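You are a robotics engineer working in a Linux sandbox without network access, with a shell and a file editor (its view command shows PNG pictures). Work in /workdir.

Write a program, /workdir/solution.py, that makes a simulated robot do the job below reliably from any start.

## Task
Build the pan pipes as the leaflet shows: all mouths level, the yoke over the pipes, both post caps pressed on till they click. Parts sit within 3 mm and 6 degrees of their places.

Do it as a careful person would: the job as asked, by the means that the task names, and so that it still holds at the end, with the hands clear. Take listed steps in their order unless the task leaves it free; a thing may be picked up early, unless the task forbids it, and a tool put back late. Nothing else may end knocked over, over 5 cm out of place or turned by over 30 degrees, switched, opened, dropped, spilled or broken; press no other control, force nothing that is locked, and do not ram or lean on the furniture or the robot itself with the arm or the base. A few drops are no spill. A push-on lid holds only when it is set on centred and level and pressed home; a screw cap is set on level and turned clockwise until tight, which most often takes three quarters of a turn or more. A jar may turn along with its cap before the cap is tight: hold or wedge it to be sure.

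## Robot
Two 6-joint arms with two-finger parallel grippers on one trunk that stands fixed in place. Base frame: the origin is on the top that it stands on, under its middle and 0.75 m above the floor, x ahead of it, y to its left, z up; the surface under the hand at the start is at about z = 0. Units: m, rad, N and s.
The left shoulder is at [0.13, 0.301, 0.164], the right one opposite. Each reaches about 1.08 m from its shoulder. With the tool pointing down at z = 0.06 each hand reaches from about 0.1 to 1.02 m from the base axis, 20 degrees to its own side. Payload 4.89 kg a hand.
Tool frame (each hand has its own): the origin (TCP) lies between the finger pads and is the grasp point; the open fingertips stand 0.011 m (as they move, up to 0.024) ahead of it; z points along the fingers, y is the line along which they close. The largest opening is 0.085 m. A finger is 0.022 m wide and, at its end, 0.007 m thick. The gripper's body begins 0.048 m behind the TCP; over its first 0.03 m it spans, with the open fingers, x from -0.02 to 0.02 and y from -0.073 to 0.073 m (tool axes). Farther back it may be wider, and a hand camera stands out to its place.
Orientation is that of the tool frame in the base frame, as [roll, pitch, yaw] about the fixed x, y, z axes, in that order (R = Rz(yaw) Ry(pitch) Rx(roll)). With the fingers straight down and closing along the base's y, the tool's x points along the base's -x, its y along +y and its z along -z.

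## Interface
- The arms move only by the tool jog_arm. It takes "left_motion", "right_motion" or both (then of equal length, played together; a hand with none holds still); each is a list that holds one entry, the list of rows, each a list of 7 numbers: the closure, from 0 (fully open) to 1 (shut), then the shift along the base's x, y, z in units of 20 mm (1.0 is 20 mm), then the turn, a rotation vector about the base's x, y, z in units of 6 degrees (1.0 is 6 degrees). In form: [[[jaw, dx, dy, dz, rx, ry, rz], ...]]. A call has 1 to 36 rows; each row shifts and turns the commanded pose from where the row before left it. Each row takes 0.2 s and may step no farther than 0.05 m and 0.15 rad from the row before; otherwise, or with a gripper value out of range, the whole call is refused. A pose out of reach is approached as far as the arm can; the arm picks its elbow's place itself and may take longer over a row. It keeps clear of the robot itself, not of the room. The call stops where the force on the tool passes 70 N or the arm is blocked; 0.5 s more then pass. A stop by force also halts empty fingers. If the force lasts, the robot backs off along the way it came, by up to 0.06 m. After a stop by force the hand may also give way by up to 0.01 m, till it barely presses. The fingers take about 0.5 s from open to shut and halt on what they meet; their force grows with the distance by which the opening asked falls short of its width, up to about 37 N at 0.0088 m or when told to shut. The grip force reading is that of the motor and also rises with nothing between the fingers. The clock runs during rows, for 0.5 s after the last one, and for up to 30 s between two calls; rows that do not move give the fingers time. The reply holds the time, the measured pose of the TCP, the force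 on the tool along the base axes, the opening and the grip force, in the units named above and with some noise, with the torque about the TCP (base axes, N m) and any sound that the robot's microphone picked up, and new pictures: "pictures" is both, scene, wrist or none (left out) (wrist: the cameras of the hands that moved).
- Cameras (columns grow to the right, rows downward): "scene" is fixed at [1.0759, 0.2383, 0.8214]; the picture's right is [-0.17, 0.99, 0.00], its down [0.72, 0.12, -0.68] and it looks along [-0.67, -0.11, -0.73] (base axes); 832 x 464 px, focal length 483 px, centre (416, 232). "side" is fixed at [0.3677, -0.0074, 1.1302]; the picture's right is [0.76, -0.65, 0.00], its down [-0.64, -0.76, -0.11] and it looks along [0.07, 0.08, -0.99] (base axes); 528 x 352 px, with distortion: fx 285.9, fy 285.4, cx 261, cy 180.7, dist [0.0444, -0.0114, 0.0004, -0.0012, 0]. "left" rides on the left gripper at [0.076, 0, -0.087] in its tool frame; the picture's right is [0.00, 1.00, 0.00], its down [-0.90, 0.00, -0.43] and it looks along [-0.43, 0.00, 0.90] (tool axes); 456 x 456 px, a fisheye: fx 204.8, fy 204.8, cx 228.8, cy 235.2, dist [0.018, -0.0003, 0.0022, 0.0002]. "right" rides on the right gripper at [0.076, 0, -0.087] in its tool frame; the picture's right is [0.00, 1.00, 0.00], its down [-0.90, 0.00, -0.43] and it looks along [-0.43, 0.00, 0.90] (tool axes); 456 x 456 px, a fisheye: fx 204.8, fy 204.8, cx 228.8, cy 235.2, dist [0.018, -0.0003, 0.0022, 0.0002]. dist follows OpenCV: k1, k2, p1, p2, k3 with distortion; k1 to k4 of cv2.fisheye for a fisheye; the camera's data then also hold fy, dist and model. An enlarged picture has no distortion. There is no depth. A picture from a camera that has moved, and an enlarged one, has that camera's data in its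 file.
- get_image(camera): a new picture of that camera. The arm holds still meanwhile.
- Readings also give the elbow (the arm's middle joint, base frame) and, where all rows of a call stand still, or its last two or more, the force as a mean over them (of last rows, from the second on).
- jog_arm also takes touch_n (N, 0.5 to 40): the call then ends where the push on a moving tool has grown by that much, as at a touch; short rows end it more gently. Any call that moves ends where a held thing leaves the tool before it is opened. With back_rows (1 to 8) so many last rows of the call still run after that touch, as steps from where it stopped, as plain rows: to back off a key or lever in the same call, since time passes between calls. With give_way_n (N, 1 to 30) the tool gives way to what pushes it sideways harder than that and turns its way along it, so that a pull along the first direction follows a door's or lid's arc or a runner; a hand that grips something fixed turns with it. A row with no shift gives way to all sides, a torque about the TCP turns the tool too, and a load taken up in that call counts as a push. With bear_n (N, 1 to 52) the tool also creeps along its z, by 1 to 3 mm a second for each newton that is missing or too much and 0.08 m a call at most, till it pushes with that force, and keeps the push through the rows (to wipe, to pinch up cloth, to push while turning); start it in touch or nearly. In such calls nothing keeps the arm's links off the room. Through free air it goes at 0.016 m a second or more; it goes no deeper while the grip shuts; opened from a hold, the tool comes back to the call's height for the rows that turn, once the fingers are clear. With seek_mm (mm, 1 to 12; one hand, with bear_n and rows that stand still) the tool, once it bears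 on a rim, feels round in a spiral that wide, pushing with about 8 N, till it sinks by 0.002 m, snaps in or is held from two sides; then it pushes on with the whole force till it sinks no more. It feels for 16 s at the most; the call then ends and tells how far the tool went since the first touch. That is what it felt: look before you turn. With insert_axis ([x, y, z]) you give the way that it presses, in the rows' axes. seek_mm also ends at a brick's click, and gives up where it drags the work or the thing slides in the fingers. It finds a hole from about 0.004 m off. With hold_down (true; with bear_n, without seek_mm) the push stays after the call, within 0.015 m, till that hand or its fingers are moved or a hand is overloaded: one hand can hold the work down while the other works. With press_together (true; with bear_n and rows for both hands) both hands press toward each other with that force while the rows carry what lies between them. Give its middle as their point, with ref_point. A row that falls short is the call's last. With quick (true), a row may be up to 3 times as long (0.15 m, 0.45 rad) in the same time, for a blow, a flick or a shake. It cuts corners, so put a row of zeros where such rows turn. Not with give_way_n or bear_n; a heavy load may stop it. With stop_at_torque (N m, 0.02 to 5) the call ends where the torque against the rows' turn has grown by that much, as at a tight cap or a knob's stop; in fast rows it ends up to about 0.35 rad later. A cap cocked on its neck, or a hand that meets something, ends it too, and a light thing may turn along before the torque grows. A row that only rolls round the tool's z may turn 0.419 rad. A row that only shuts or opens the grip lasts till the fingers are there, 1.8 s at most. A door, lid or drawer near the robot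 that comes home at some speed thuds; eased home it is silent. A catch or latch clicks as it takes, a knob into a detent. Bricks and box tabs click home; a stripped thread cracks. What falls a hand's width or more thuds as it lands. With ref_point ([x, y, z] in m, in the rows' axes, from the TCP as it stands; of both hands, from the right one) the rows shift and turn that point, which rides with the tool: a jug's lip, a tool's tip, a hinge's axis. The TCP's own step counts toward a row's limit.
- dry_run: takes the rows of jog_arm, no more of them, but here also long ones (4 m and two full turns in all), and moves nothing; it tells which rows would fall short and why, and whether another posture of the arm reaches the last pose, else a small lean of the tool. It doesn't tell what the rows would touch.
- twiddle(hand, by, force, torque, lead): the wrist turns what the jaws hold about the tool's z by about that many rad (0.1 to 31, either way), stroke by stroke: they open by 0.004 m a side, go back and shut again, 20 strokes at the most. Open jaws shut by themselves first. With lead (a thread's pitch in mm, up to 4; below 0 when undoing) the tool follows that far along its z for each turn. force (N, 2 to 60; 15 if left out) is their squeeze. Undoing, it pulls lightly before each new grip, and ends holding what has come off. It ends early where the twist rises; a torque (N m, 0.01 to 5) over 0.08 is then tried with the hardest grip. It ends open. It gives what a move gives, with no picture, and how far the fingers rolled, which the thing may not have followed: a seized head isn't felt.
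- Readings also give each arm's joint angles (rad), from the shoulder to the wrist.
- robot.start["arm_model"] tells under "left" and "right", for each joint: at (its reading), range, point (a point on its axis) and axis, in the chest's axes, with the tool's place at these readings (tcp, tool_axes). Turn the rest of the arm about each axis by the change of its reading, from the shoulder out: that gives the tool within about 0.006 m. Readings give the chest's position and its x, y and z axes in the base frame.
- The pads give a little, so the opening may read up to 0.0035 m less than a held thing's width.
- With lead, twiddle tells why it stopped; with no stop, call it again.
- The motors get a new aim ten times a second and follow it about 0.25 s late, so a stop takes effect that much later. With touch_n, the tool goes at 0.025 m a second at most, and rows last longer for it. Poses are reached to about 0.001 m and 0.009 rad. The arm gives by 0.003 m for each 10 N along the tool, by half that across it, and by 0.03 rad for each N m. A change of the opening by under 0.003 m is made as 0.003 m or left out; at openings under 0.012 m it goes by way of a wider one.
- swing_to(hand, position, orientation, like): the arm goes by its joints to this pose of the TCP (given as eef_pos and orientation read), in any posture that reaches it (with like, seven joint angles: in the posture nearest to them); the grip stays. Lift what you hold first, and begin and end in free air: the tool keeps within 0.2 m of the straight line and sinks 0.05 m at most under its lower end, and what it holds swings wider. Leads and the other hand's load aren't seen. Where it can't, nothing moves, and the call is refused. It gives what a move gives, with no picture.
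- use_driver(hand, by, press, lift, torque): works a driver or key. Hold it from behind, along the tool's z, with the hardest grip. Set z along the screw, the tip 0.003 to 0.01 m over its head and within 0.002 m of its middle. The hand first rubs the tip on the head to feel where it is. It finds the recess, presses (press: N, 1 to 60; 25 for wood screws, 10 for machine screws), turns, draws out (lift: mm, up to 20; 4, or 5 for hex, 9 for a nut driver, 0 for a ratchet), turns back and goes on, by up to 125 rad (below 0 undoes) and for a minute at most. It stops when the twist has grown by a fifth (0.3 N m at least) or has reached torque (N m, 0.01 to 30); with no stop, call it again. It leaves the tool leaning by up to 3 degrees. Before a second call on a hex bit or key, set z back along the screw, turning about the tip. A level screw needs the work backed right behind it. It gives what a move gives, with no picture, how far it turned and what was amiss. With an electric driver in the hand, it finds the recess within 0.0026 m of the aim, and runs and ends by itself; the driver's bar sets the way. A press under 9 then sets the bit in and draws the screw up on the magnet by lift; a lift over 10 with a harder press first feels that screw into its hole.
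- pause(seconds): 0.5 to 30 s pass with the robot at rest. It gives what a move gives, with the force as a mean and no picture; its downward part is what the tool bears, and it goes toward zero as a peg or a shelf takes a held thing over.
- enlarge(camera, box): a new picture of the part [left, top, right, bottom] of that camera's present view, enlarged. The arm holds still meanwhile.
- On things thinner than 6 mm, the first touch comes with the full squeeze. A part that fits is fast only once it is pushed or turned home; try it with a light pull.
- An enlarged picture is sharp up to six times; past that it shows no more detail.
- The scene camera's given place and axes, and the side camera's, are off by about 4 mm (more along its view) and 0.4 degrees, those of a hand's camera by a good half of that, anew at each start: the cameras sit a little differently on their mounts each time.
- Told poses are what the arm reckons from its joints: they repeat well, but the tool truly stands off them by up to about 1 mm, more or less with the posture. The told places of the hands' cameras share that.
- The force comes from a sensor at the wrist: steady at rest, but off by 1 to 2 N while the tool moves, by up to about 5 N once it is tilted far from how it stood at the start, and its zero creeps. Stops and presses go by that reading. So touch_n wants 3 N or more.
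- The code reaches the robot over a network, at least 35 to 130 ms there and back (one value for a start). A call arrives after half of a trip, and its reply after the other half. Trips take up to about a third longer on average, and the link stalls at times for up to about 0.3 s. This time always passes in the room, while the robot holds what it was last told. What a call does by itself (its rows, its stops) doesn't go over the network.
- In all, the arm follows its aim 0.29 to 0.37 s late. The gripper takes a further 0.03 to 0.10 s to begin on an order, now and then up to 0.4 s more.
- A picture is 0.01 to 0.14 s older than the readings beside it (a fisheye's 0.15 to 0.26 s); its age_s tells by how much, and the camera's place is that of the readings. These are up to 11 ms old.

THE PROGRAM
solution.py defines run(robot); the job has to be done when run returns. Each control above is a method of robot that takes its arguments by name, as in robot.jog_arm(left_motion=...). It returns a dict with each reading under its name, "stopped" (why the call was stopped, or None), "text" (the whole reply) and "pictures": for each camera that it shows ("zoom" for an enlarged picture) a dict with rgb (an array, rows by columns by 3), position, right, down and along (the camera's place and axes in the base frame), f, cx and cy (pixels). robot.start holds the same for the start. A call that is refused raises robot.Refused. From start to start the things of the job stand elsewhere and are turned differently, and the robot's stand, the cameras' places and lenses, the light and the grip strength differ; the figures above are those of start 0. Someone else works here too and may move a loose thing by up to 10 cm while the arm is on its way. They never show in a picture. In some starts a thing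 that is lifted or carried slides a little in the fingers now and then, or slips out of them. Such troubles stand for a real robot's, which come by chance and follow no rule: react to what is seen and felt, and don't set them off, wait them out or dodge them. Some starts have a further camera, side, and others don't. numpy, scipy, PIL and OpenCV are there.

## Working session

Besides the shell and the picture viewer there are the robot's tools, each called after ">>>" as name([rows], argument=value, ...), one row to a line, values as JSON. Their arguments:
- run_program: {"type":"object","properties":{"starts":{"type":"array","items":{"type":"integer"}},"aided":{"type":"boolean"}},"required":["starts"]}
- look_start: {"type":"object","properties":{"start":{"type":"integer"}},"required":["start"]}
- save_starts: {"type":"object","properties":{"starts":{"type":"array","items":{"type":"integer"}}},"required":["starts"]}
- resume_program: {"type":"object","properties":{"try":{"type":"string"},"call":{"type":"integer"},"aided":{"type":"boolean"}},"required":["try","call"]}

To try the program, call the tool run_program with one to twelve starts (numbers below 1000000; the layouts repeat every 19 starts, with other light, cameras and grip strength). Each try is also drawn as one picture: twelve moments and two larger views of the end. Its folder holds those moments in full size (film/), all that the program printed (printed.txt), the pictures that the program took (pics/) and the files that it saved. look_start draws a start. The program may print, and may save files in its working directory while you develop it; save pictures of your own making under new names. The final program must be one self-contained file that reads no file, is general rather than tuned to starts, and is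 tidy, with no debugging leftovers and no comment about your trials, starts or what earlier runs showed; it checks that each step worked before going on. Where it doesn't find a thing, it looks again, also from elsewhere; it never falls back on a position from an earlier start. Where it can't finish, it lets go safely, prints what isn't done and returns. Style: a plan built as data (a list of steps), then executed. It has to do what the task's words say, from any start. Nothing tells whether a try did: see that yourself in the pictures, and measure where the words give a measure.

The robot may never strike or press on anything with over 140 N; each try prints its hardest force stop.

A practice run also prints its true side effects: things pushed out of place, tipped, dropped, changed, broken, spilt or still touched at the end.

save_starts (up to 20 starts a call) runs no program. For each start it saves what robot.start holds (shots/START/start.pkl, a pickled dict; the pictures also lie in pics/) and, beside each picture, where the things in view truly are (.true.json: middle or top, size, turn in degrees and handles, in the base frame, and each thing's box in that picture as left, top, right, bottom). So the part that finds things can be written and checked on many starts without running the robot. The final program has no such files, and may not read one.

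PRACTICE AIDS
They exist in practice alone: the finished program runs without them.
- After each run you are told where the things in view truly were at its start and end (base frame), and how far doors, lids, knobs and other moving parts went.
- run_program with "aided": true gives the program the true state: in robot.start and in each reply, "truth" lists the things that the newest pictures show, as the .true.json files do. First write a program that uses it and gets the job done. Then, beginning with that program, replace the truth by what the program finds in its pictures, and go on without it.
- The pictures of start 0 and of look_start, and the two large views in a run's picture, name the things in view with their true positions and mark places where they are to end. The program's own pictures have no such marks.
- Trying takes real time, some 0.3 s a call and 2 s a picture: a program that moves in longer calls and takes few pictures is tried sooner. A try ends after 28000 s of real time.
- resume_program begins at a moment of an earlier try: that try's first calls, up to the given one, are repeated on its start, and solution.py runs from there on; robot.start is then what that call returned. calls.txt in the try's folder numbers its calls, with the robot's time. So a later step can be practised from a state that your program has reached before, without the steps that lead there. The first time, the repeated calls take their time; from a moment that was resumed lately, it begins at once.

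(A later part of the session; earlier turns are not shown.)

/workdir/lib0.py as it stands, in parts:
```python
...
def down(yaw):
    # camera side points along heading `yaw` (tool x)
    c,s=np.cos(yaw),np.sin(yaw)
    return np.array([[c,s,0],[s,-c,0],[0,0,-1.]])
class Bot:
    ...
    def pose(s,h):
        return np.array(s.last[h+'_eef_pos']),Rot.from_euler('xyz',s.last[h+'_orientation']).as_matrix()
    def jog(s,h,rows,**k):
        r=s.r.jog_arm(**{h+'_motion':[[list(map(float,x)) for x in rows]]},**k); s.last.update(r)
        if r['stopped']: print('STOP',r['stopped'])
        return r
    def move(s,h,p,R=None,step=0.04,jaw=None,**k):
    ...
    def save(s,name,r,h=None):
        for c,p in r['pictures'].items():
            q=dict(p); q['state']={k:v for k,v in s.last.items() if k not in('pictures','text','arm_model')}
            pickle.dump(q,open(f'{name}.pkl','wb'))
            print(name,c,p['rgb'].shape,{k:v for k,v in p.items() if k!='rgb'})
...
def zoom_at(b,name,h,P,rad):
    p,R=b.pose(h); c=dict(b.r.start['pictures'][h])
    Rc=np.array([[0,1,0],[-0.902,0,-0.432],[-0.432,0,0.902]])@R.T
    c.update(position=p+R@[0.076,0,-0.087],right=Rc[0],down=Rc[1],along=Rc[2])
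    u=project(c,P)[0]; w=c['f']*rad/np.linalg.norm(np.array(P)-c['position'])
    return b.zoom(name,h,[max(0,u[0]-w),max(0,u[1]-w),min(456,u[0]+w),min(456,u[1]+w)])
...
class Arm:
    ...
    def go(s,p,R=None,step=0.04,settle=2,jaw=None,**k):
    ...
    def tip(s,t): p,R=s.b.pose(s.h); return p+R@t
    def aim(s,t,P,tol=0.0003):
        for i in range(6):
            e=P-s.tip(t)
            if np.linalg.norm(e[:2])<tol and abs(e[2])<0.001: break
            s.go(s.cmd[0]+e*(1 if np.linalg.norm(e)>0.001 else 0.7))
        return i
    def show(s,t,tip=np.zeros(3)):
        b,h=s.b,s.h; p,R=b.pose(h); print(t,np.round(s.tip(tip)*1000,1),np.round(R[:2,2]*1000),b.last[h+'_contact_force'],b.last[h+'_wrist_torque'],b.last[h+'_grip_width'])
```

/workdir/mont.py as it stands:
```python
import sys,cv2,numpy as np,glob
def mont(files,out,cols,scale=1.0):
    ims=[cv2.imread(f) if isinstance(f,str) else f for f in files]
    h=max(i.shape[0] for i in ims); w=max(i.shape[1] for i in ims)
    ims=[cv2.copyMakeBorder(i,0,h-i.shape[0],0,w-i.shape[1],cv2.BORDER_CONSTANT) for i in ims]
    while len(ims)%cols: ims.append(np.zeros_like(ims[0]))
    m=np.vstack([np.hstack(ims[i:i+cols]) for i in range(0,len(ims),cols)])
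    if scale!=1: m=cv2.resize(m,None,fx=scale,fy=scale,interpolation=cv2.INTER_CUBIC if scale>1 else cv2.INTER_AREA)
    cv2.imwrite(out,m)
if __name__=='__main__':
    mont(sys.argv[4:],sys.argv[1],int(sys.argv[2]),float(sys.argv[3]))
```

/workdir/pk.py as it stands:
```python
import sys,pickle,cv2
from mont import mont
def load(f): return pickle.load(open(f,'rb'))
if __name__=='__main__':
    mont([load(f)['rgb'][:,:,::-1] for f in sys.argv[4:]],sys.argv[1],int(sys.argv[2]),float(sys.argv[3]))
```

>>> run_program(starts=[18])

```text
start 18: the program ran to its end; ended at 139 s after 104 calls; force stops 0; side effects: none; picture: runs/007_start18/film.png
truly, at the start (base frame, m): do pipe middle [0.405, 0.32, 0.096], turned -90.0 degrees; re pipe middle [0.305, -0.1, 0.087], turned -90.0 degrees; mi pipe middle [0.305, 0.39, 0.079], turned -90.0 degrees; fa pipe middle [0.405, -0.17, 0.075], turned -90.0 degrees; sol pipe middle [0.305, 0.32, 0.069], turned -90.0 degrees; la pipe middle [0.305, -0.24, 0.063], turned -90.0 degrees; si pipe middle [0.305, 0.46, 0.057], turned -90.0 degrees; high do pipe middle [0.405, -0.1, 0.055], turned -90.0 degrees; high re pipe middle [0.405, 0.39, 0.051], turned -90.0 degrees; pipe yoke middle [0.215, 0.11, 0.025], turned -90.0 degrees; post cap middle [0.182, 0.415, 0.017], turned 78.0 degrees; post cap middle [0.238, -0.032, 0.017], turned -41.0 degrees; battery charger plug middle [0.745, -0.05, 0.075], turned -90.0 degrees; bar lamp arm middle [0.475, 0.896, 0.322], turned to -0.0 degrees (shut 0.0, open 50.0); battery charger middle [0.578, 0.02, 0.014], turned -90.0 degrees; bar lamp middle [0.475, 0.795, 0.142], turned 0.0 degrees
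truly, at the end (base frame, m): do pipe middle [0.361, 0.192, 0.11], turned -90.0 degrees; re pipe middle [0.305, -0.1, 0.087], turned -90.0 degrees; mi pipe middle [0.305, 0.39, 0.079], turned -90.0 degrees; fa pipe middle [0.405, -0.17, 0.075], turned -90.0 degrees; sol pipe middle [0.305, 0.32, 0.069], turned -90.0 degrees; la pipe middle [0.305, -0.24, 0.063], turned -90.0 degrees; si pipe middle [0.305, 0.46, 0.057], turned -90.0 degrees; high do pipe middle [0.405, -0.1, 0.055], turned -90.0 degrees; high re pipe middle [0.405, 0.39, 0.051], turned -90.0 degrees; pipe yoke middle [0.215, 0.11, 0.025], turned -90.0 degrees; post cap middle [0.182, 0.415, 0.017], turned 78.0 degrees; post cap middle [0.238, -0.032, 0.017], turned -41.0 degrees; pan pipe frame middle [0.36, 0.11, 0.09], turned -90.0 degrees; electric pencil sharpener start key middle [0.555, 0.262, 0.112], slid to -0.0 (shut 0.0, open 0.003); pan pipe work board middle [0.325, 0.11, 0.016], turned -90.0 degrees; electric pencil sharpener middle [0.59, 0.25, 0.055], turned -90.0 degrees
truly, parts that move: bar lamp arm turns from 0 (shut) to 50 (open) degrees: -0 at the start, -0 to -0 on the way, -0 at the end; desk stapler lever turns from 0 (shut) to 20 (open) degrees: -0 at the start, -0 to -0 on the way, -0 at the end; electric pencil sharpener start key slides from 0 (shut) to 3 (open) mm: -0 at the start, -0 to -0 on the way, -0 at the end; electric pencil sharpener shavings drawer slides from 0 (shut) to 70 (open) mm: 0 at the start, 0 to 0 on the way, 0 at the end; label printer letter p key slides from 0 (shut) to 3 (open) mm: -0 at the start, -0 to -0 on the way, -0 at the end; label printer letter o key slides from 0 (shut) to 3 (open) mm: -0 at the start, -0 to -0 on the way, -0 at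 the end
[-2. -2.] [0.3, 0.0, 1.2] [0.0, 0.01, 0.0] 0.0157
0,-1 n5 [360.3 190.9  43.9] [-4. -2.] [-0.3, 0.3, 0.1] [-0.02, -0.04, 0.0] 0.0157
STOP stopped in row 3 (left hand): the force on the tool changed by as much as was asked; the commanded pose now lies on the row's line, as far along as the tool got
   end [360.8 191.2  39. ] [-2.  0.] [0.1, -0.2, 0.7] [0.07, -0.03, 0.01] 0.0157
0,-2 n1 [359.9 190.   44.1] [-4. -2.] [-0.1, -0.1, -0.2] [0.03, -0.01, 0.0] 0.0157
STOP stopped in row 3 (left hand): the force on the tool changed by as much as was asked; the commanded pose now lies on the row's line, as far along as the tool got
   end [360.  190.4  40. ] [-2.  0.] [0.4, 0.0, 0.4] [0.04, -0.05, 0.0] 0.0157
0,0 n1 [359.9 192.1  43.9] [-4.  0.] [0.1, -0.2, -0.4] [0.05, 0.0, 0.01] 0.0157
h12 zoom (456, 456, 3) {'position': array([0.3602, 0.1171, 0.2935]), 'right': array([-1.0e+00, -1.0e-04,  2.9e-03]), 'down': array([0.0012, 0.9033, 0.4289]), 'along': array([-0.0027,  0.4289, -0.9033]), 'f': 1701.1, 'cx': 230.4, 'cy': 497.8, 'age_s': 0.224}
STOP stopped in row 4 (left hand): the force on the tool changed by as much as was asked; the commanded pose now lies on the row's line, as far along as the tool got
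   end [360.3 192.1  38.5] [-4. -2.] [0.1, -0.2, -0.1] [0.03, 0.0, 0.0] 0.0157
time: 135.7
left_eef_pos: [0.3608, 0.1926, 0.2009]
left_orientation: [3.138, -0.002, -1.571]
left_contact_force: [0.1, -0.2, -0.1]
left_wrist_torque: [0.03, 0.0, 0.0]
left_grip_width: 0.0157
left_grip_force: 30.8
left_joint angles: [0.283, -0.279, 0.0, 2.185, 1.904, 1.569, 1.854]
left_elbow: [-0.0541, 0.446, 0.5729]
right_eef_pos: [0.4004, -0.551, 0.3508]
right_orientation: [3.14, 0.0, 3.142]
right_contact_force: [0.3, 0.2, -0.2]
right_wrist_torque: [-0.02, 0.06, 0.01]
right_grip_width: 0.0851
right_grip_force: 0.0
right_joint angles: [-0.744, -0.365, 0.0, 1.854, 1.489, 1.569, -0.744]
right_elbow: [-0.0472, -0.312, 0.561]
left joints allow a turn about the tool's z of: [4.887, -1.047]
chest position: [0.0002, 0.0, 0.1641]
chest axes: [[1.0, 0.0, 0.0], [0.0, 1.0, 0.0], [0.0, 0.0, 1.0]]
stopped in row 4 (left hand): the force on the tool changed by as much as was asked; the commanded pose now lies on the row's line, as far along as the tool got
e zoom (456, 456, 3) {'position': array([0.3603, 0.1172, 0.3485]), 'right': array([-1.e+00,  3.e-04,  3.e-03]), 'down': array([0.0015, 0.9033, 0.429 ]), 'along': array([-0.0026,  0.429 , -0.9033]), 'f': 1235.3, 'cx': 229.7, 'cy': 197.8, 'age_s': 0.219}
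```

```bash
cd /workdir; R=$(ls -d runs/* | tail -1); grep -v zoom $R/printed.txt | head -32 | tr -s ' ' | cut -c1-130;  python3 pk.py v/a.png 4 1 $R/h{0,3,12}.pkl $R/e.pkl
```

```text
grip [405.5 320.2 171.4] [-4. 0.] [0.4, -0.1, 0.8] [0.02, 0.05, 0.01] 0.0157
[ 2.00101832e-04 -8.34896594e-05 1.62400748e-01]
0,0 n5 [360. 192.3 44.5] [-4. 0.] [0.0, 0.0, 0.2] [0.0, 0.0, 0.0] 0.0157
STOP stopped in row 8 (left hand): the force on the tool changed by as much as was asked; the commanded pose now lies on the row's
 end [360.3 192.4 23.1] [-4. -2.] [0.4, -0.3, 0.6] [-0.03, 0.03, 0.0] 0.0157
1,0 n5 [361.2 191.1 43.5] [-4. -2.] [0.0, -0.1, 0.0] [0.02, 0.0, -0.02] 0.0157
STOP stopped in row 3 (left hand): the force on the tool changed by as much as was asked; the commanded pose now lies on the row's
 end [361.8 191.6 39.8] [-4. 0.] [0.1, -0.2, 0.6] [0.06, 0.01, 0.0] 0.0157
2,0 n5 [361.3 192.3 44.3] [-4. 0.] [0.2, -0.1, -0.1] [0.05, 0.03, 0.01] 0.0157
STOP stopped in row 3 (left hand): the force on the tool changed by as much as was asked; the commanded pose now lies on the row's
 end [361.8 192.1 39. ] [-4. -2.] [0.0, -0.4, 0.2] [0.07, 0.02, 0.01] 0.0157
3,0 n5 [363.4 191.6 44.7] [-4. -2.] [0.3, -0.3, 0.0] [0.05, 0.04, 0.0] 0.0157
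STOP stopped in row 3 (left hand): the force on the tool changed by as much as was asked; the commanded pose now lies on the row's
 end [363.4 191.3 40.7] [-4. -2.] [0.0, -0.1, 0.7] [0.05, 0.03, 0.0] 0.0157
-1,0 n3 [359.1 192.3 43.4] [-4. -2.] [0.3, -0.1, 0.1] [0.04, 0.03, 0.0] 0.0157
STOP stopped in row 3 (left hand): the force on the tool changed by as much as was asked; the commanded pose now lies on the row's
 end [359.3 191.2 40.6] [-2. -2.] [0.3, 0.0, 0.8] [-0.01, -0.01, 0.0] 0.0157
-2,0 n1 [358.1 192.3 44.1] [-4. -2.] [0.5, -0.2, 0.0] [0.02, 0.06, 0.01] 0.0157
STOP stopped in row 3 (left hand): the force on the tool changed by as much as was asked; the commanded pose now lies on the row's
 end [358.3 192.1 40.4] [-2. -2.] [0.2, 0.0, 0.8] [-0.01, -0.01, 0.01] 0.0157
-3,0 n5 [356.7 191.2 43.8] [-4. -2.] [0.2, 0.1, -0.3] [-0.01, 0.02, 0.0] 0.0157
STOP stopped in row 3 (left hand): the force on the tool changed by as much as was asked; the commanded pose now lies on the row's
 end [357. 191.2 40.4] [-2. -2.] [0.2, -0.4, 0.8] [0.05, -0.02, 0.01] 0.0157
0,1 n5 [360. 193. 43.7] [-4. 0.] [0.4, 0.1, -0.3] [0.0, 0.07, 0.0] 0.0157
STOP stopped in row 3 (left hand): the force on the tool changed by as much as was asked; the commanded pose now lies on the row's
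 end [360.8 192.4 39.1] [-2. -2.] [0.4, -0.8, 0.7] [0.1, -0.05, 0.0] 0.0157
0,2 n5 [360.6 193.4 43.9] [-4. -2.] [0.0, 0.1, -0.3] [0.0, -0.01, 0.02] 0.0157
STOP stopped in row 3 (left hand): the force on the tool changed by as much as was asked; the commanded pose now lies on the row's
 end [360.8 193.3 39.8] [-2. -2.] [0.2, -0.1, 0.3] [-0.03, -0.04, 0.01] 0.0157
0,3 n5 [360.7 195.9 44.2] [-4. 0.] [0.2, 0.2, -0.1] [-0.03, 0.03, -0.01] 0.0157
STOP stopped in row 3 (left hand): the force on the tool changed by as much as was asked; the commanded pose now lies on the row's
 end [360.9 195.4 40.3] [-2. -2.] [0.3, 0.0, 1.2] [0.0, 0.01, 0.0] 0.0157
```

View /workdir/v/a.png

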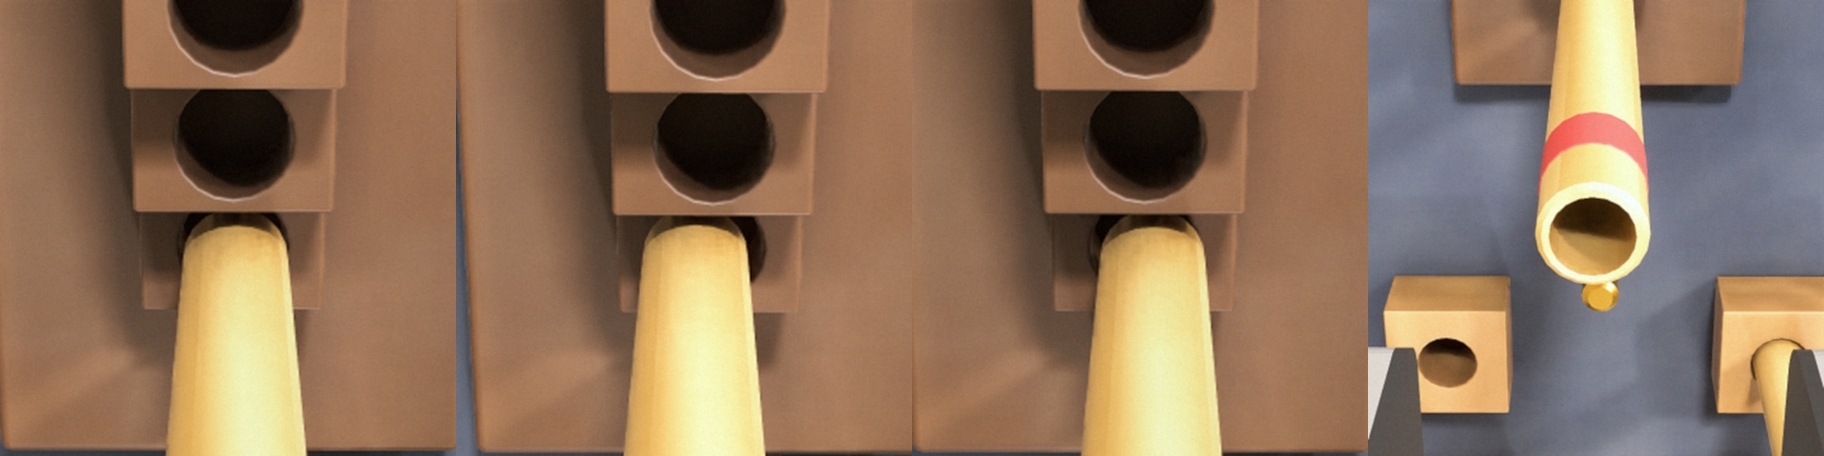

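```bash
cd /workdir
cat >> lib0.py <<'E'
import builtins
def print(*a):
    with open('log.txt','a') as f: builtins.print(*a,file=f)
E
sed -i "s/print('STOP',r\['stopped'\])/print('STOP',r['stopped'][:70])/" lib0.py
cat > solution.py <<'E'
exec(open('/workdir/lib0.py').read())
def run(robot):
    b=Bot(robot); y0=0.11; h='left'; A=Arm(b,h)
    b.move('right',[0.4,-0.55,0.35])
    R=down(1.5*np.pi); P=np.array([0.405,0.32,0.183])
    A.go(P+[0,0,0.04],R,jaw=0.55); A.go(P-[0,0,0.012],step=0.01); A.aim(np.zeros(3),P-[0,0,0.012]); A.go(A.cmd[0],jaw=1); A.show('grip')
    p,Q=b.pose(h); t=Q.T@(np.array([0.405,0.32,0.009])-p)
    A.go(A.cmd[0]+[0,0,0.2],step=0.02); S=np.array([0.36,y0+0.082,0.0])
    A.go([*S[:2],A.cmd[0][2]]); A.go([*S[:2],0.05+t[2]],step=0.02)
    for i,(m,dx,dy) in enumerate([('t',1,0),('t',-1,0),('t',0,1),('t',0,-1),('t',1.5,0),('t',0,1.5),('b',1,0),('b',0,1.3),('b',0,-1.3),('s',2.5,0),('s',0,2.5),('s',-2,-2),('t',0,0)]):
        n=A.aim(t,S+[dx/1000,dy/1000,0.043],tol=0.0004); A.show(f'{m} {dx},{dy} n{n}',t); t0=b.last['time']
        if m=='t': r=A.go(A.cmd[0]-[0,0,0.016],step=0.002,settle=0,touch_n=14)
        if m=='b': r=b.jog(h,[[1,0,0,0,0,0,0]]*10,bear_n=8,give_way_n=1); A.cmd=list(b.pose(h))
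        if m=='s': r=b.jog(h,[[1,0,0,0,0,0,0]]*3,bear_n=8,seek_mm=4); A.cmd=list(b.pose(h)); print(r['text'].split('\n')[-1][:300])
        A.show('   end %.1f'%(b.last['time']-t0),t)
        if i==12: break
        A.go(A.cmd[0]+[0,0,0.046-A.tip(t)[2]],step=0.01); A.go(A.cmd[0],R)
        if i in (5,8,11): zoom_at(b,f'h{i}',h,A.cmd[0]+[0,0,-0.03],0.06)
    A.go(A.cmd[0],jaw=0.55); A.go(A.cmd[0]+[0,0,0.06],step=0.02)
E
```

```text
(no output)
```

>>> run_program(starts=[18])

```text
start 18: the program ran to its end; ended at 187 s after 103 calls; force stops 0; side effects: none; picture: runs/008_start18/film.png
truly, at the start (base frame, m): do pipe middle [0.405, 0.32, 0.096], turned -90.0 degrees; re pipe middle [0.305, -0.1, 0.087], turned -90.0 degrees; mi pipe middle [0.305, 0.39, 0.079], turned -90.0 degrees; fa pipe middle [0.405, -0.17, 0.075], turned -90.0 degrees; sol pipe middle [0.305, 0.32, 0.069], turned -90.0 degrees; la pipe middle [0.305, -0.24, 0.063], turned -90.0 degrees; si pipe middle [0.305, 0.46, 0.057], turned -90.0 degrees; high do pipe middle [0.405, -0.1, 0.055], turned -90.0 degrees; high re pipe middle [0.405, 0.39, 0.051], turned -90.0 degrees; pipe yoke middle [0.215, 0.11, 0.025], turned -90.0 degrees; post cap middle [0.182, 0.415, 0.017], turned 78.0 degrees; post cap middle [0.238, -0.032, 0.017], turned -41.0 degrees; battery charger plug middle [0.745, -0.05, 0.075], turned -90.0 degrees; bar lamp arm middle [0.475, 0.896, 0.322], turned to -0.0 degrees (shut 0.0, open 50.0); battery charger middle [0.578, 0.02, 0.014], turned -90.0 degrees; bar lamp middle [0.475, 0.795, 0.142], turned 0.0 degrees
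truly, at the end (base frame, m): do pipe middle [0.36, 0.192, 0.11], turned -78.0 degrees; re pipe middle [0.305, -0.1, 0.087], turned -90.0 degrees; mi pipe middle [0.305, 0.39, 0.079], turned -90.0 degrees; fa pipe middle [0.405, -0.17, 0.075], turned -90.0 degrees; sol pipe middle [0.305, 0.32, 0.069], turned -90.0 degrees; la pipe middle [0.305, -0.24, 0.063], turned -90.0 degrees; si pipe middle [0.305, 0.46, 0.057], turned -90.0 degrees; high do pipe middle [0.405, -0.1, 0.055], turned -90.0 degrees; high re pipe middle [0.405, 0.39, 0.051], turned -90.0 degrees; pipe yoke middle [0.215, 0.11, 0.025], turned -90.0 degrees; post cap middle [0.182, 0.415, 0.017], turned 78.0 degrees; post cap middle [0.238, -0.032, 0.017], turned -41.0 degrees; pan pipe frame middle [0.36, 0.11, 0.09], turned -90.0 degrees; electric pencil sharpener start key middle [0.555, 0.262, 0.112], slid to -0.0 (shut 0.0, open 0.003); pan pipe work board middle [0.325, 0.11, 0.016], turned -90.0 degrees; electric pencil sharpener middle [0.59, 0.25, 0.055], turned -90.0 degrees
truly, parts that move: bar lamp arm turns from 0 (shut) to 50 (open) degrees: -0 at the start, -0 to -0 on the way, -0 at the end; desk stapler lever turns from 0 (shut) to 20 (open) degrees: -0 at the start, -0 to -0 on the way, -0 at the end; electric pencil sharpener start key slides from 0 (shut) to 3 (open) mm: -0 at the start, -0 to -0 on the way, -0 at the end; electric pencil sharpener shavings drawer slides from 0 (shut) to 70 (open) mm: 0 at the start, 0 to 0 on the way, 0 at the end; label printer letter p key slides from 0 (shut) to 3 (open) mm: -0 at the start, -0 to -0 on the way, -0 at the end; label printer letter o key slides from 0 (shut) to 3 (open) mm: -0 at the start, -0 to -0 on the way, -0 at the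 end
```

```bash
cd /workdir; R=$(ls -d runs/* | tail -1); grep -v zoom $R/log.txt | tr -s ' ' | cut -c1-250
```

```text
grip [405.3 319.1 170.7] [-1. -2.] [0.8, 0.3, 0.4] [-0.04, 0.1, 0.0] 0.0157
t 1,0 n5 [360.8 191.7 42.8] [-1. -4.] [0.4, 0.1, -0.5] [0.01, 0.06, 0.0] 0.0157
 end 2.5 [361.3 191.5 26.9] [-1. -4.] [-0.1, -0.1, -0.5] [0.04, 0.01, 0.0] 0.0157
t -1,0 n5 [359. 192. 43.8] [-1. -4.] [0.2, -0.2, 0.2] [0.05, 0.02, 0.0] 0.0157
 end 2.2 [359.8 191.9 28. ] [ 2. -4.] [0.4, 0.2, 0.3] [0.0, 0.04, 0.01] 0.0157
t 0,1 n2 [360.3 192.8 43. ] [-1. -4.] [0.0, 0.4, -0.3] [-0.05, 0.01, 0.01] 0.0157
STOP stopped in row 7 (left hand): the force on the tool changed by as much
 end 2.1 [360.9 192.3 39.4] [-1. -4.] [-0.1, 0.1, 0.7] [-0.01, 0.03, 0.0] 0.0157
t 0,-1 n2 [359.8 190.7 43.2] [2. 5.] [0.1, -0.1, 0.3] [0.03, 0.01, 0.01] 0.0157
STOP stopped in row 7 (left hand): the force on the tool changed by as much
 end 1.9 [360.9 191.2 39.9] [4. 7.] [-0.1, 0.2, 1.0] [0.02, -0.02, 0.0] 0.0157
t 1.5,0 n5 [360.9 191.4 43.5] [ 0. -4.] [0.1, 0.1, 0.1] [0.0, 0.02, 0.01] 0.0157
 end 2.3 [361.3 191.2 27.4] [ 0. -4.] [-0.2, -0.3, -0.2] [0.05, -0.01, 0.0] 0.0157
t 0,1.5 n1 [360.3 193.6 43.5] [ 0. -4.] [0.2, -0.4, -0.1] [0.08, 0.02, 0.02] 0.0157
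STOP stopped in row 6 (left hand): the force on the tool changed by as much
 end 1.9 [361. 193.2 40. ] [ 2. -7.] [-0.1, 0.0, 0.7] [-0.01, -0.11, 0.0] 0.0157
b 1,0 n5 [361.6 192.2 43. ] [-7. 4.] [-0.2, 0.2, -0.2] [-0.01, -0.01, 0.01] 0.0157
 end 2.7 [361.1 192.1 22.7] [-9. 4.] [-1.6, 0.3, 11.0] [0.1, 0.13, 0.01] 0.0157
b 0,1.3 n5 [359.4 193.6 42.9] [2. 2.] [0.3, 0.1, -0.4] [0.01, 0.04, 0.01] 0.0157
 end 2.7 [359.9 192.7 39.5] [4. 0.] [0.7, -0.1, 7.6] [0.02, 0.07, 0.0] 0.0157
b 0,-1.3 n1 [359.7 190.8 42.2] [-9. 3.] [0.3, 0.1, -0.3] [-0.01, 0.04, 0.0] 0.0157
 end 2.7 [360. 191.1 39.5] [-9. 5.] [1.2, 0.2, 6.9] [-0.04, -0.04, 0.0] 0.0157
s 2.5,0 n5 [362.4 192.6 42.9] [-9. 4.] [0.2, -0.2, -0.3] [0.06, 0.01, 0.0] 0.0157
STOP stopped in row 3 (left hand): it sank and bears again, or is held from
stopped in row 3 (left hand): it sank and bears again, or is held from two sides; the commanded pose is now the measured one
 end 5.6 [360.6 191. 22.7] [-13. -0.] [-0.6, -0.5, 1.0] [0.09, 0.02, 0.01] 0.0157
s 0,2.5 n5 [359.9 195. 42.5] [-2. -2.] [-0.3, -0.3, 0.0] [0.05, -0.04, 0.0] 0.0157
chest axes: [[1.0, 0.0, 0.0001], [0.0, 1.0, 0.0001], [-0.0001, -0.0001, 1.0]]
 end 17.4 [362.3 193.9 39.2] [2. 0.] [-0.8, 0.8, 7.9] [0.09, 0.03, 0.0] 0.0157
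s -2,-2 n1 [358.1 190.2 44. ] [ 0. -4.] [0.1, 0.2, -0.4] [-0.01, 0.0, -0.01] 0.0157
chest axes: [[1.0, 0.0, 0.0001], [0.0, 1.0, 0.0], [-0.0001, 0.0, 1.0]]
 end 17.5 [358.6 190.3 37.7] [-1. 2.] [0.7, 0.5, 5.2] [0.08, 0.01, -0.02] 0.0154
t 0,0 n1 [360. 191.8 42.4] [-1. 2.] [0.0, 0.1, -0.4] [0.0, 0.01, -0.01] 0.0154
 end 2.5 [360.1 191.5 26.2] [-1. 2.] [0.1, -0.4, 0.2] [0.08, -0.02, 0.02] 0.0154
```

```bash
cd /workdir
python3 - <<'E'
s=open('solution.py').read()
i=s.index("    for i,(m,dx,dy)")
s=s[:i]+'''    S=np.array([0.3604,0.1917,0]); U=np.radians(6)
    def tw(a,dz,n): return [[1,0,0,dz/0.02,0,0,s*a/U] for s in [1,-1,-1,1]*n for _ in range(2)]
    for i,(m,dx,dy) in enumerate([('b',0,1.3),('b',0,-1.3),('b',1.3,0),('b',-1.3,0),('b',1.4,1.4),('b',-1.4,-1.4),('t',0,1.3),('t',0,-1.3),('t',1.3,0),('t',-1.3,0),('t',1.4,1.4),('t',-1.4,-1.4),('t',0,0)]):
        n=A.aim(t,S+[dx/1000,dy/1000,0.042],tol=0.0004); A.show(f'{m} {dx},{dy} n{n}',t); t0=b.last['time']
        zoom_at(b,f'h{i}',h,A.tip(t),0.03)
        if m=='t': r=b.jog(h,tw(0.06,-0.0006,3),touch_n=10); A.cmd=list(b.pose(h))
        if m=='b': r=b.jog(h,tw(0.06,0,3),bear_n=4); A.cmd=list(b.pose(h))
        A.show('   end %.1f'%(b.last['time']-t0),t)
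        if i==12: break
        A.go(A.cmd[0]+[0,0,0.045-A.tip(t)[2]],step=0.01); A.go(A.cmd[0],R)
    A.go(A.cmd[0],jaw=0.55); A.go(A.cmd[0]+[0,0,0.06],step=0.02)
'''
open('solution.py','w').write(s)
E
```

```text
(no output)
```

>>> run_program(starts=[18])

```text
start 18: the program ran to its end; ended at 185 s after 108 calls; force stops 0; side effects: none; picture: runs/009_start18/film.png
truly, at the start (base frame, m): do pipe middle [0.405, 0.32, 0.096], turned -90.0 degrees; re pipe middle [0.305, -0.1, 0.087], turned -90.0 degrees; mi pipe middle [0.305, 0.39, 0.079], turned -90.0 degrees; fa pipe middle [0.405, -0.17, 0.075], turned -90.0 degrees; sol pipe middle [0.305, 0.32, 0.069], turned -90.0 degrees; la pipe middle [0.305, -0.24, 0.063], turned -90.0 degrees; si pipe middle [0.305, 0.46, 0.057], turned -90.0 degrees; high do pipe middle [0.405, -0.1, 0.055], turned -90.0 degrees; high re pipe middle [0.405, 0.39, 0.051], turned -90.0 degrees; pipe yoke middle [0.215, 0.11, 0.025], turned -90.0 degrees; post cap middle [0.182, 0.415, 0.017], turned 78.0 degrees; post cap middle [0.238, -0.032, 0.017], turned -41.0 degrees; battery charger plug middle [0.745, -0.05, 0.075], turned -90.0 degrees; bar lamp arm middle [0.475, 0.896, 0.322], turned to -0.0 degrees (shut 0.0, open 50.0); battery charger middle [0.578, 0.02, 0.014], turned -90.0 degrees; bar lamp middle [0.475, 0.795, 0.142], turned 0.0 degrees
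truly, at the end (base frame, m): do pipe middle [0.36, 0.192, 0.11], turned -90.0 degrees; re pipe middle [0.305, -0.1, 0.087], turned -90.0 degrees; mi pipe middle [0.305, 0.39, 0.079], turned -90.0 degrees; fa pipe middle [0.405, -0.17, 0.075], turned -90.0 degrees; sol pipe middle [0.305, 0.32, 0.069], turned -90.0 degrees; la pipe middle [0.305, -0.24, 0.063], turned -90.0 degrees; si pipe middle [0.305, 0.46, 0.057], turned -90.0 degrees; high do pipe middle [0.405, -0.1, 0.055], turned -90.0 degrees; high re pipe middle [0.405, 0.39, 0.051], turned -90.0 degrees; pipe yoke middle [0.215, 0.11, 0.025], turned -90.0 degrees; post cap middle [0.182, 0.415, 0.017], turned 78.0 degrees; post cap middle [0.238, -0.032, 0.017], turned -41.0 degrees; pan pipe frame middle [0.36, 0.11, 0.09], turned -90.0 degrees; electric pencil sharpener start key middle [0.555, 0.262, 0.112], slid to -0.0 (shut 0.0, open 0.003); pan pipe work board middle [0.325, 0.11, 0.016], turned -90.0 degrees; electric pencil sharpener middle [0.59, 0.25, 0.055], turned -90.0 degrees
truly, parts that move: bar lamp arm turns from 0 (shut) to 50 (open) degrees: -0 at the start, -0 to -0 on the way, -0 at the end; desk stapler lever turns from 0 (shut) to 20 (open) degrees: -0 at the start, -0 to -0 on the way, -0 at the end; electric pencil sharpener start key slides from 0 (shut) to 3 (open) mm: -0 at the start, -0 to -0 on the way, -0 at the end; electric pencil sharpener shavings drawer slides from 0 (shut) to 70 (open) mm: 0 at the start, 0 to 0 on the way, 0 at the end; label printer letter p key slides from 0 (shut) to 3 (open) mm: -0 at the start, -0 to -0 on the way, -0 at the end; label printer letter o key slides from 0 (shut) to 3 (open) mm: -0 at the start, -0 to -0 on the way, -0 at the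 end
```

```bash
cd /workdir; R=$(ls -d runs/* | tail -1); grep -v zoom $R/log.txt | tr -s ' ' | cut -c1-250
```

```text
grip [405.5 320.2 171.4] [-4. 0.] [0.4, -0.1, 0.8] [0.02, 0.05, 0.01] 0.0157
b 0,1.3 n1 [360.3 193.3 41.7] [-4. 0.] [0.1, 0.1, -0.1] [0.0, 0.02, 0.01] 0.0157
 end 5.6 [360.9 193.4 23.2] [-0. -4.] [0.0, 0.0, 5.7] [0.01, 0.09, 0.01] 0.0157
b 0,-1.3 n3 [360. 190.4 41.4] [2. 8.] [0.1, 1.0, -0.1] [0.1, -0.01, 0.0] 0.0157
 end 5.5 [360.4 188.9 40.8] [-2. 2.] [-0.4, 0.1, 2.9] [0.07, 0.06, -0.01] 0.0157
b 1.3,0 n2 [362.1 191.6 41.4] [-1. 2.] [-0.1, -0.1, -0.2] [0.03, -0.01, 0.01] 0.0157
 end 5.5 [361.5 191.2 22.9] [-4. -0.] [-0.5, -0.5, 5.6] [0.07, 0.13, 0.01] 0.0157
b -1.3,0 n2 [358.9 191.9 41.6] [ 8. -2.] [0.4, -0.3, -0.2] [0.05, 0.06, -0.01] 0.0157
 end 5.6 [359. 192. 40.9] [4. 2.] [-0.3, 0.6, 5.9] [0.03, 0.15, -0.01] 0.0157
b 1.4,1.4 n5 [361.5 192.6 41.9] [6. 0.] [0.3, -0.4, 0.0] [0.06, 0.04, 0.0] 0.0157
 end 5.5 [361.2 191.4 22.9] [-0. -4.] [0.0, -0.3, 2.9] [0.01, 0.04, 0.0] 0.0157
b -1.4,-1.4 n1 [359.2 190.5 41.6] [2. 7.] [0.2, 0.4, -0.7] [-0.04, 0.03, -0.01] 0.0157
 end 5.5 [360.1 190.6 23. ] [7. 6.] [0.7, 0.3, 0.4] [-0.01, 0.06, 0.01] 0.0157
t 0,1.3 n2 [360.8 192.9 41.7] [-6. -2.] [-0.1, -0.1, -0.4] [0.02, -0.02, 0.01] 0.0157
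STOP stopped in row 11 (left hand): the force on the tool changed by as muc
 end 2.7 [361. 193. 40.7] [-4. 1.] [0.0, -0.1, 0.3] [0.05, 0.0, 0.01] 0.0157
t 0,-1.3 n2 [360.5 190. 42.3] [-6. 2.] [0.1, 0.1, 0.3] [0.02, 0.03, 0.03] 0.0157
 end 5.6 [361.2 189.6 27.8] [-0. -0.] [-0.1, -0.2, 0.2] [0.06, -0.01, 0.01] 0.0157
t 1.3,0 n4 [361.3 191.6 41.8] [-0. 0.] [0.2, -0.6, -0.6] [0.09, 0.02, 0.0] 0.0157
 end 5.5 [361.3 191.6 27.5] [-4. 2.] [-0.2, -0.2, 0.1] [0.03, -0.01, 0.01] 0.0157
t -1.3,0 n5 [359.5 191.2 42.5] [6. 0.] [0.0, 0.4, -0.1] [-0.03, -0.02, 0.01] 0.0157
 end 5.5 [359.8 192.4 27.4] [7. 2.] [0.6, 0.0, -0.4] [0.04, -0.02, 0.0] 0.0157
t 1.4,1.4 n5 [361.4 192.6 41.5] [-6. -5.] [-0.3, -0.3, -0.2] [0.07, -0.04, 0.0] 0.0157
 end 5.5 [361.5 193. 27.3] [-7. -5.] [-0.1, 0.0, 0.0] [0.01, 0.02, 0.0] 0.0157
t -1.4,-1.4 n3 [359.2 190.1 42.4] [6. 4.] [-0.4, 0.2, -0.5] [0.16, -0.04, 0.01] 0.0157
STOP stopped in row 10 (left hand): the force on the tool changed by as muc
 end 2.7 [359.1 189.5 40.9] [2. 0.] [0.3, 0.1, 0.8] [0.02, 0.0, 0.01] 0.0157
t 0,0 n5 [360.5 191.3 42.4] [ 2. -1.] [0.2, 0.0, 0.0] [0.0, 0.04, 0.01] 0.0157
 end 5.8 [360.4 191.2 27.8] [ 4. -0.] [0.0, 0.1, 0.1] [0.0, 0.01, 0.01] 0.0157
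```

```bash
cd /workdir
mkdir -p src; cat > src/b_view.py <<'E'
# ---------------------------------------------------------------- geometry

UP = np.array([0.0, 0.0, 1.0])


def turn(vector):
    return Rotation.from_rotvec(vector).as_matrix()


def turn_of(matrix):
    return Rotation.from_matrix(matrix).as_rotvec()


def unit(v):
    return v / np.linalg.norm(v, axis=-1, keepdims=True)


def wrap(angle):
    return (angle + np.pi) % (2 * np.pi) - np.pi


def ring(radius, centre=(0, 0, 0), n=32):
    a = np.arange(n) * 2 * np.pi / n
    return np.c_[radius * np.cos(a), radius * np.sin(a), np.zeros(n)] + centre


def lathe(profile, centre=(0, 0, 0), n=48):
    """Points on a body of revolution; the profile lists (radius, height)."""
    return np.vstack([ring(r, UP * z + centre, n) for r, z in profile])


def corners(low, high):
    return np.array(list(itertools.product(*zip(low, high))), float)


class Pose:
    """A rigid placement: position p and axes R."""

    def __init__(self, p=(0, 0, 0), R=np.eye(3)):
        self.p, self.R = np.array(p, float), np.array(R, float)

    @staticmethod
    def flat(p, yaw=0.0):
        return Pose(p, turn(UP * yaw))

    def __call__(self, points):
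        return np.asarray(points, float) @ self.R.T + self.p

    def __mul__(self, other):
        return Pose(self(other.p), self.R @ other.R)

    def inverse(self):
        return Pose(-self.R.T @ self.p, self.R.T)

    def shifted(self, d):
        return Pose(self.p + d, self.R)

    def nudged(self, x):
        """Shifted by x[:3] along and turned by x[3:] about its own axes."""
        return self * Pose(x[:3], turn(x[3:]))

    @property
    def yaw(self):
        return np.arctan2(self.R[1, 0], self.R[0, 0])

    @property
    def lean(self):
        return np.arccos(np.clip(self.R[2, 2], -1, 1))


# ---------------------------------------------------------------- pictures

class Lens:
    """What is learnt about a camera: its mounting error and its colour balance."""

    def __init__(self):
        self.error = np.zeros(6)
        self.gain = np.ones(3)
        self.calibrated = False


class View:
    """A picture together with the camera that took it."""

    def __init__(self, picture, lens):
        self.picture, self.lens = picture, lens
        axes = np.array([picture["right"], picture["down"], picture["along"]]).T
        self.told = Pose(picture["position"], Rotation.from_matrix(axes).as_matrix())
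        self.focal = np.array([picture["f"], picture.get("fy", picture["f"])])
        self.centre = np.array([picture["cx"], picture["cy"]]) - 0.5
        self.size = np.array(picture["rgb"].shape[1::-1])
        self.layers = {}

    @property
    def camera(self):
        return self.told.nudged(self.lens.error)

    def project(self, points):
        q = self.camera.inverse()(points)
        model, k = self.picture.get("model"), self.picture.get("dist")
        if model == "fisheye":
            r = np.maximum(np.hypot(q[..., 0], q[..., 1]), 1e-9)
            t = np.arctan2(r, q[..., 2])
            u = q[..., :2] * (t * np.polyval([*k[::-1], 1], t * t) / r)[..., None]
        else:
            u = q[..., :2] / np.maximum(q[..., 2:], 1e-3)
            if model == "radial":
                u = u * np.polyval([k[4], k[1], k[0], 1], np.minimum((u * u).sum(-1), 2))[..., None]
        return u * self.focal + self.centre

    def shows(self, pixels, margin=2):
        inside = ((pixels >= margin) & (pixels < self.size - 1 - margin)).all(-1)
        if self.picture.get("model") == "fisheye":
            inside &= np.linalg.norm(pixels - self.centre, axis=-1) < 0.5 * self.size[0]
        return inside

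    def layer(self, name):
        """One colour measure of the picture, in which the mat and the table are low."""
        if name not in self.layers:
            rgb = cv2.GaussianBlur(self.picture["rgb"].astype(np.float32), (0, 0), 0.7)
            r, g, b = (rgb * self.lens.gain.astype(np.float32)).transpose(2, 0, 1) / 255
            self.layers[name] = {
                "light": lambda: (r + g + b) / 3,
                "yellow": lambda: (r + g) / 2 - b,
                "warm": lambda: (r - b) / (r + b + 0.15),
                "red": lambda: (r - g) / (r + g + 0.15),
                "gold": lambda: (g - b) / (g + b + 0.15),
            }[name]()
        return self.layers[name]

    def sample(self, name, pixels):
        return ndimage.map_coordinates(self.layer(name), [pixels[..., 1], pixels[..., 0]],
                                       order=1, mode="nearest")


# ---------------------------------------------------------------- fitting outlines to edges

class Outline:
    """Points of a part's model at which a colour measure falls along the given picture normals."""

    def __init__(self, view, layer, points, normals):
        self.view, self.layer, self.points, self.normals = view, layer, points, normals

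    def only(self, keep):
        return Outline(self.view, self.layer, self.points[keep], self.normals[keep])


def loop(view, pose, layer, points, hole=False):
    """A closed convex edge round something bright in the layer, or round a hole in it."""
    u = view.project(pose(points))
    along = unit(unit(np.roll(u, -1, 0) - u) + unit(u - np.roll(u, 1, 0)))
    normals = np.c_[along[:, 1], -along[:, 0]]
    outward = np.sign((normals * (u - u.mean(0))).sum())
    return Outline(view, layer, points, normals * (-outward if hole else outward))


def silhouette(view, pose, layer, points, spacing=0.002):
    """The contour that the view has of the convex body round the points."""
    hull = points[cv2.convexHull(view.project(pose(points)).astype(np.float32), returnPoints=False)[:, 0]]
    pieces = [np.linspace(a, b, 1 + int(np.linalg.norm(b - a) / spacing), endpoint=False)
              for a, b in zip(hull, np.roll(hull, -1, 0))]
    return loop(view, pose, layer, np.vstack(pieces))


def find_edges(outline, pose, reach, least):
    """The steepest fall within reach (m) of each point; returns the points kept and their pixels."""
    view, world = outline.view, pose(outline.points)
    u = view.project(world)
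    per_metre = np.linalg.norm(view.project(world + view.camera.R[:, 0] * 1e-4) - u, axis=1) / 1e-4
    span = np.maximum(reach * per_metre, 2.0)
    steps = np.linspace(-1, 1, 41)
    lines = u[:, None] + (span[:, None] * steps)[..., None] * outline.normals[:, None]
    offset = outline.normals[:, None] * 0.75
    fall = view.sample(outline.layer, lines - offset) - view.sample(outline.layer, lines + offset)
    best = np.clip((fall * (1 - 0.4 * steps ** 2)).argmax(1), 1, len(steps) - 2)
    rows = np.arange(len(u))
    for _ in range(4):
        best = np.clip(best + np.sign(fall[rows, best + 1] - fall[rows, best - 1]).astype(int)
                       * (np.maximum(fall[rows, best + 1], fall[rows, best - 1]) > fall[rows, best]),
                       1, len(steps) - 2)
    a, b, c = (fall[rows, best + k] for k in (-1, 0, 1))
    shown = view.shows(u, 4)
    keep = shown & (b >= np.maximum(a, c)) & (b > least)
    where = steps[best] + (steps[1] - steps[0]) * 0.5 * (a - c) / np.minimum(a - 2 * b + c, -1e-9)
    pixels = u + (where * span)[:, None] * outline.normals
    return outline.only(keep), pixels[keep], per_metre[keep], shown.sum()


def fit_pose(pose, outlines, doubt, reaches=(0.003, 0.002, 0.001, 0.0007), least=0.012, snug=0.0004):
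    """Moves the pose till outlines(pose) lie on the pictures' edges.

    doubt holds the expected error along and about the pose's own axes; 0 fixes that motion.
    Returns the pose and the share of outline points that have an edge within snug (m).
    """
    doubt = np.array(doubt, float)
    free, x, share = doubt > 0, np.zeros(6), 0.0
    for reach in reaches:
        now = pose.nudged(x)
        found = [find_edges(o, now, reach, least) for o in outlines(now) if len(o.points)]
        if sum(len(pixels) for _, pixels, _, _ in found) < 8:
            return now, 0.0

        def misses(x):
            placed = pose.nudged(x)
            return np.concatenate([((o.view.project(placed(o.points)) - pixels) * o.normals).sum(1) / scale
                                   for o, pixels, scale, _ in found])

        for _ in range(5):
            miss = misses(x)
            slope = np.array([(misses(x + 1e-6 * e) - miss) / 1e-6 for e in np.eye(6)[free]]).T
            weight = 1 / (0.0003 ** 2 * (1 + (miss / (0.25 * reach)) ** 2))
            prior = 1 / doubt[free] ** 2
            x[free] -= np.linalg.solve(slope.T * weight @ slope + np.diag(prior),
                                       slope.T @ (weight * miss) + prior * x[free])
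        share = (abs(misses(x)) < snug).sum() / max(1, sum(shown for *_, shown in found))
    return pose.nudged(x), share


E
cat > dev.py <<'E'
import itertools, pickle, glob, json, sys
import cv2, numpy as np
from scipy import ndimage
from scipy.optimize import least_squares
from scipy.spatial.transform import Rotation
from mont import mont
np.set_printoptions(suppress=True,precision=2,linewidth=160)
def load(f): return pickle.load(open(f,'rb'))
for _f in sorted(glob.glob('/workdir/src/*.py')): exec(compile(open(_f).read(),_f,'exec'))
def draw(view,pose,outs,scale=2,im=None):
    if im is None: im=cv2.resize(view.picture['rgb'][:,:,::-1].copy(),None,fx=scale,fy=scale,interpolation=cv2.INTER_CUBIC)
    for o in outs:
        if o.view is view:
            for u in (view.project(pose(o.points))+0.5)*scale-0.5:
                if abs(u).max()<5000: cv2.circle(im,tuple(int(v) for v in np.round(u)),1 if scale>1 else 0,(0,255,0),-1)
    return im
E
cat > /tmp/m.py <<'E'
exec(open('/workdir/dev.py').read())
lens=Lens(); V=[View(load(f'runs/004_start18/k{k}.pkl'),lens) for k in range(9)]
P=np.array([0.405,0.32,0.183])
for c0 in (0,):
  pts=[];px=[]
  for v in V:
    best=None
    for dx in (-3,0,3):
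      for dy in (-3,0,3):
        p,s=fit_pose(Pose(P+[dx/1e3,dy/1e3,0]),lambda p:[loop(v,p,'light',ring(0.006,n=60),True)],[.005,.005,.005,0,0,0])
        if best is None or s>best[1]: best=(p,s)
    pts.append(best[0].p); px.append(v.project(best[0].p)); print((best[0].p-P)*1e3,best[1])
  def res(x):
    lens.error=x[:6]; Q=np.r_[x[6:],0.183]
    return np.r_[np.concatenate([(v.project(Q)-u)/v.focal*np.linalg.norm(Q-v.told.p)/1e-4 for v,u in zip(V,px)]),x[:3]/0.003,x[3:6]/0.004]
  o=least_squares(res,np.r_[np.zeros(6),P[:2]],x_scale=1e-3); print(o.x*1e3,o.fun/10); res(o.x)
  print('sd',np.sqrt(np.diag(np.linalg.inv(o.jac.T@o.jac)))*1e3)
  Q=np.r_[o.x[6:],0.183]
  for v in V:
    p,s=fit_pose(Pose(Q),lambda p:[loop(v,p,'light',ring(0.006,n=60),True)],[.005,.005,.005,0,0,0]); print((p.p-Q)*1e3,np.linalg.norm(p.p-v.camera.p)/np.linalg.norm(Q-v.camera.p))
np.save('/tmp/err18.npy',lens.error)
E
python3 /tmp/m.py
```

```text
[3.31 1.23 0.84] 1.0
[ 1.42 -2.91  0.95] 1.0
[-2.06 -2.08  0.74] 1.0
[ 3.76 -1.4  -1.37] 1.0
[2.17 1.28 0.76] 1.0
[ 4.52  1.16 -1.09] 1.0
[1.62 2.88 1.07] 1.0
[-1.97  2.06  0.79] 1.0
[-0.31  2.96  0.82] 1.0
[ -0.96  -2.58   2.11   1.54  -0.84  -3.35 405.45 320.04] [-0.13  0.08  0.09 -0.05 -0.07 -0.07 -0.06 -0.08  0.    0.04  0.04  0.06 -0.14 -0.02 -0.06  0.02  0.32  0.01 -0.03 -0.09  0.07  0.04 -0.02 -0.08]
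sd [0.13 0.14 0.22 0.78 0.75 1.43 0.04 0.04]
[ 1.19  0.14 -2.22] 1.01634551429906
[-0.08 -1.27 -2.11] 1.0160067739192147
[-1.26 -0.54 -2.27] 1.0170980559247556
[ 1.08 -0.98 -4.22] 1.0181135665535266
[ 0.1  -0.   -2.18] 1.0163558996997406
[ 2.12 -0.02 -4.03] 1.0170482868827138
[ 0.74  0.92 -2.03] 1.0151895400528066
[-0.69  1.1  -2.3 ] 1.0171198184815335
[ 0.3   1.27 -2.24] 1.016616745742633
```

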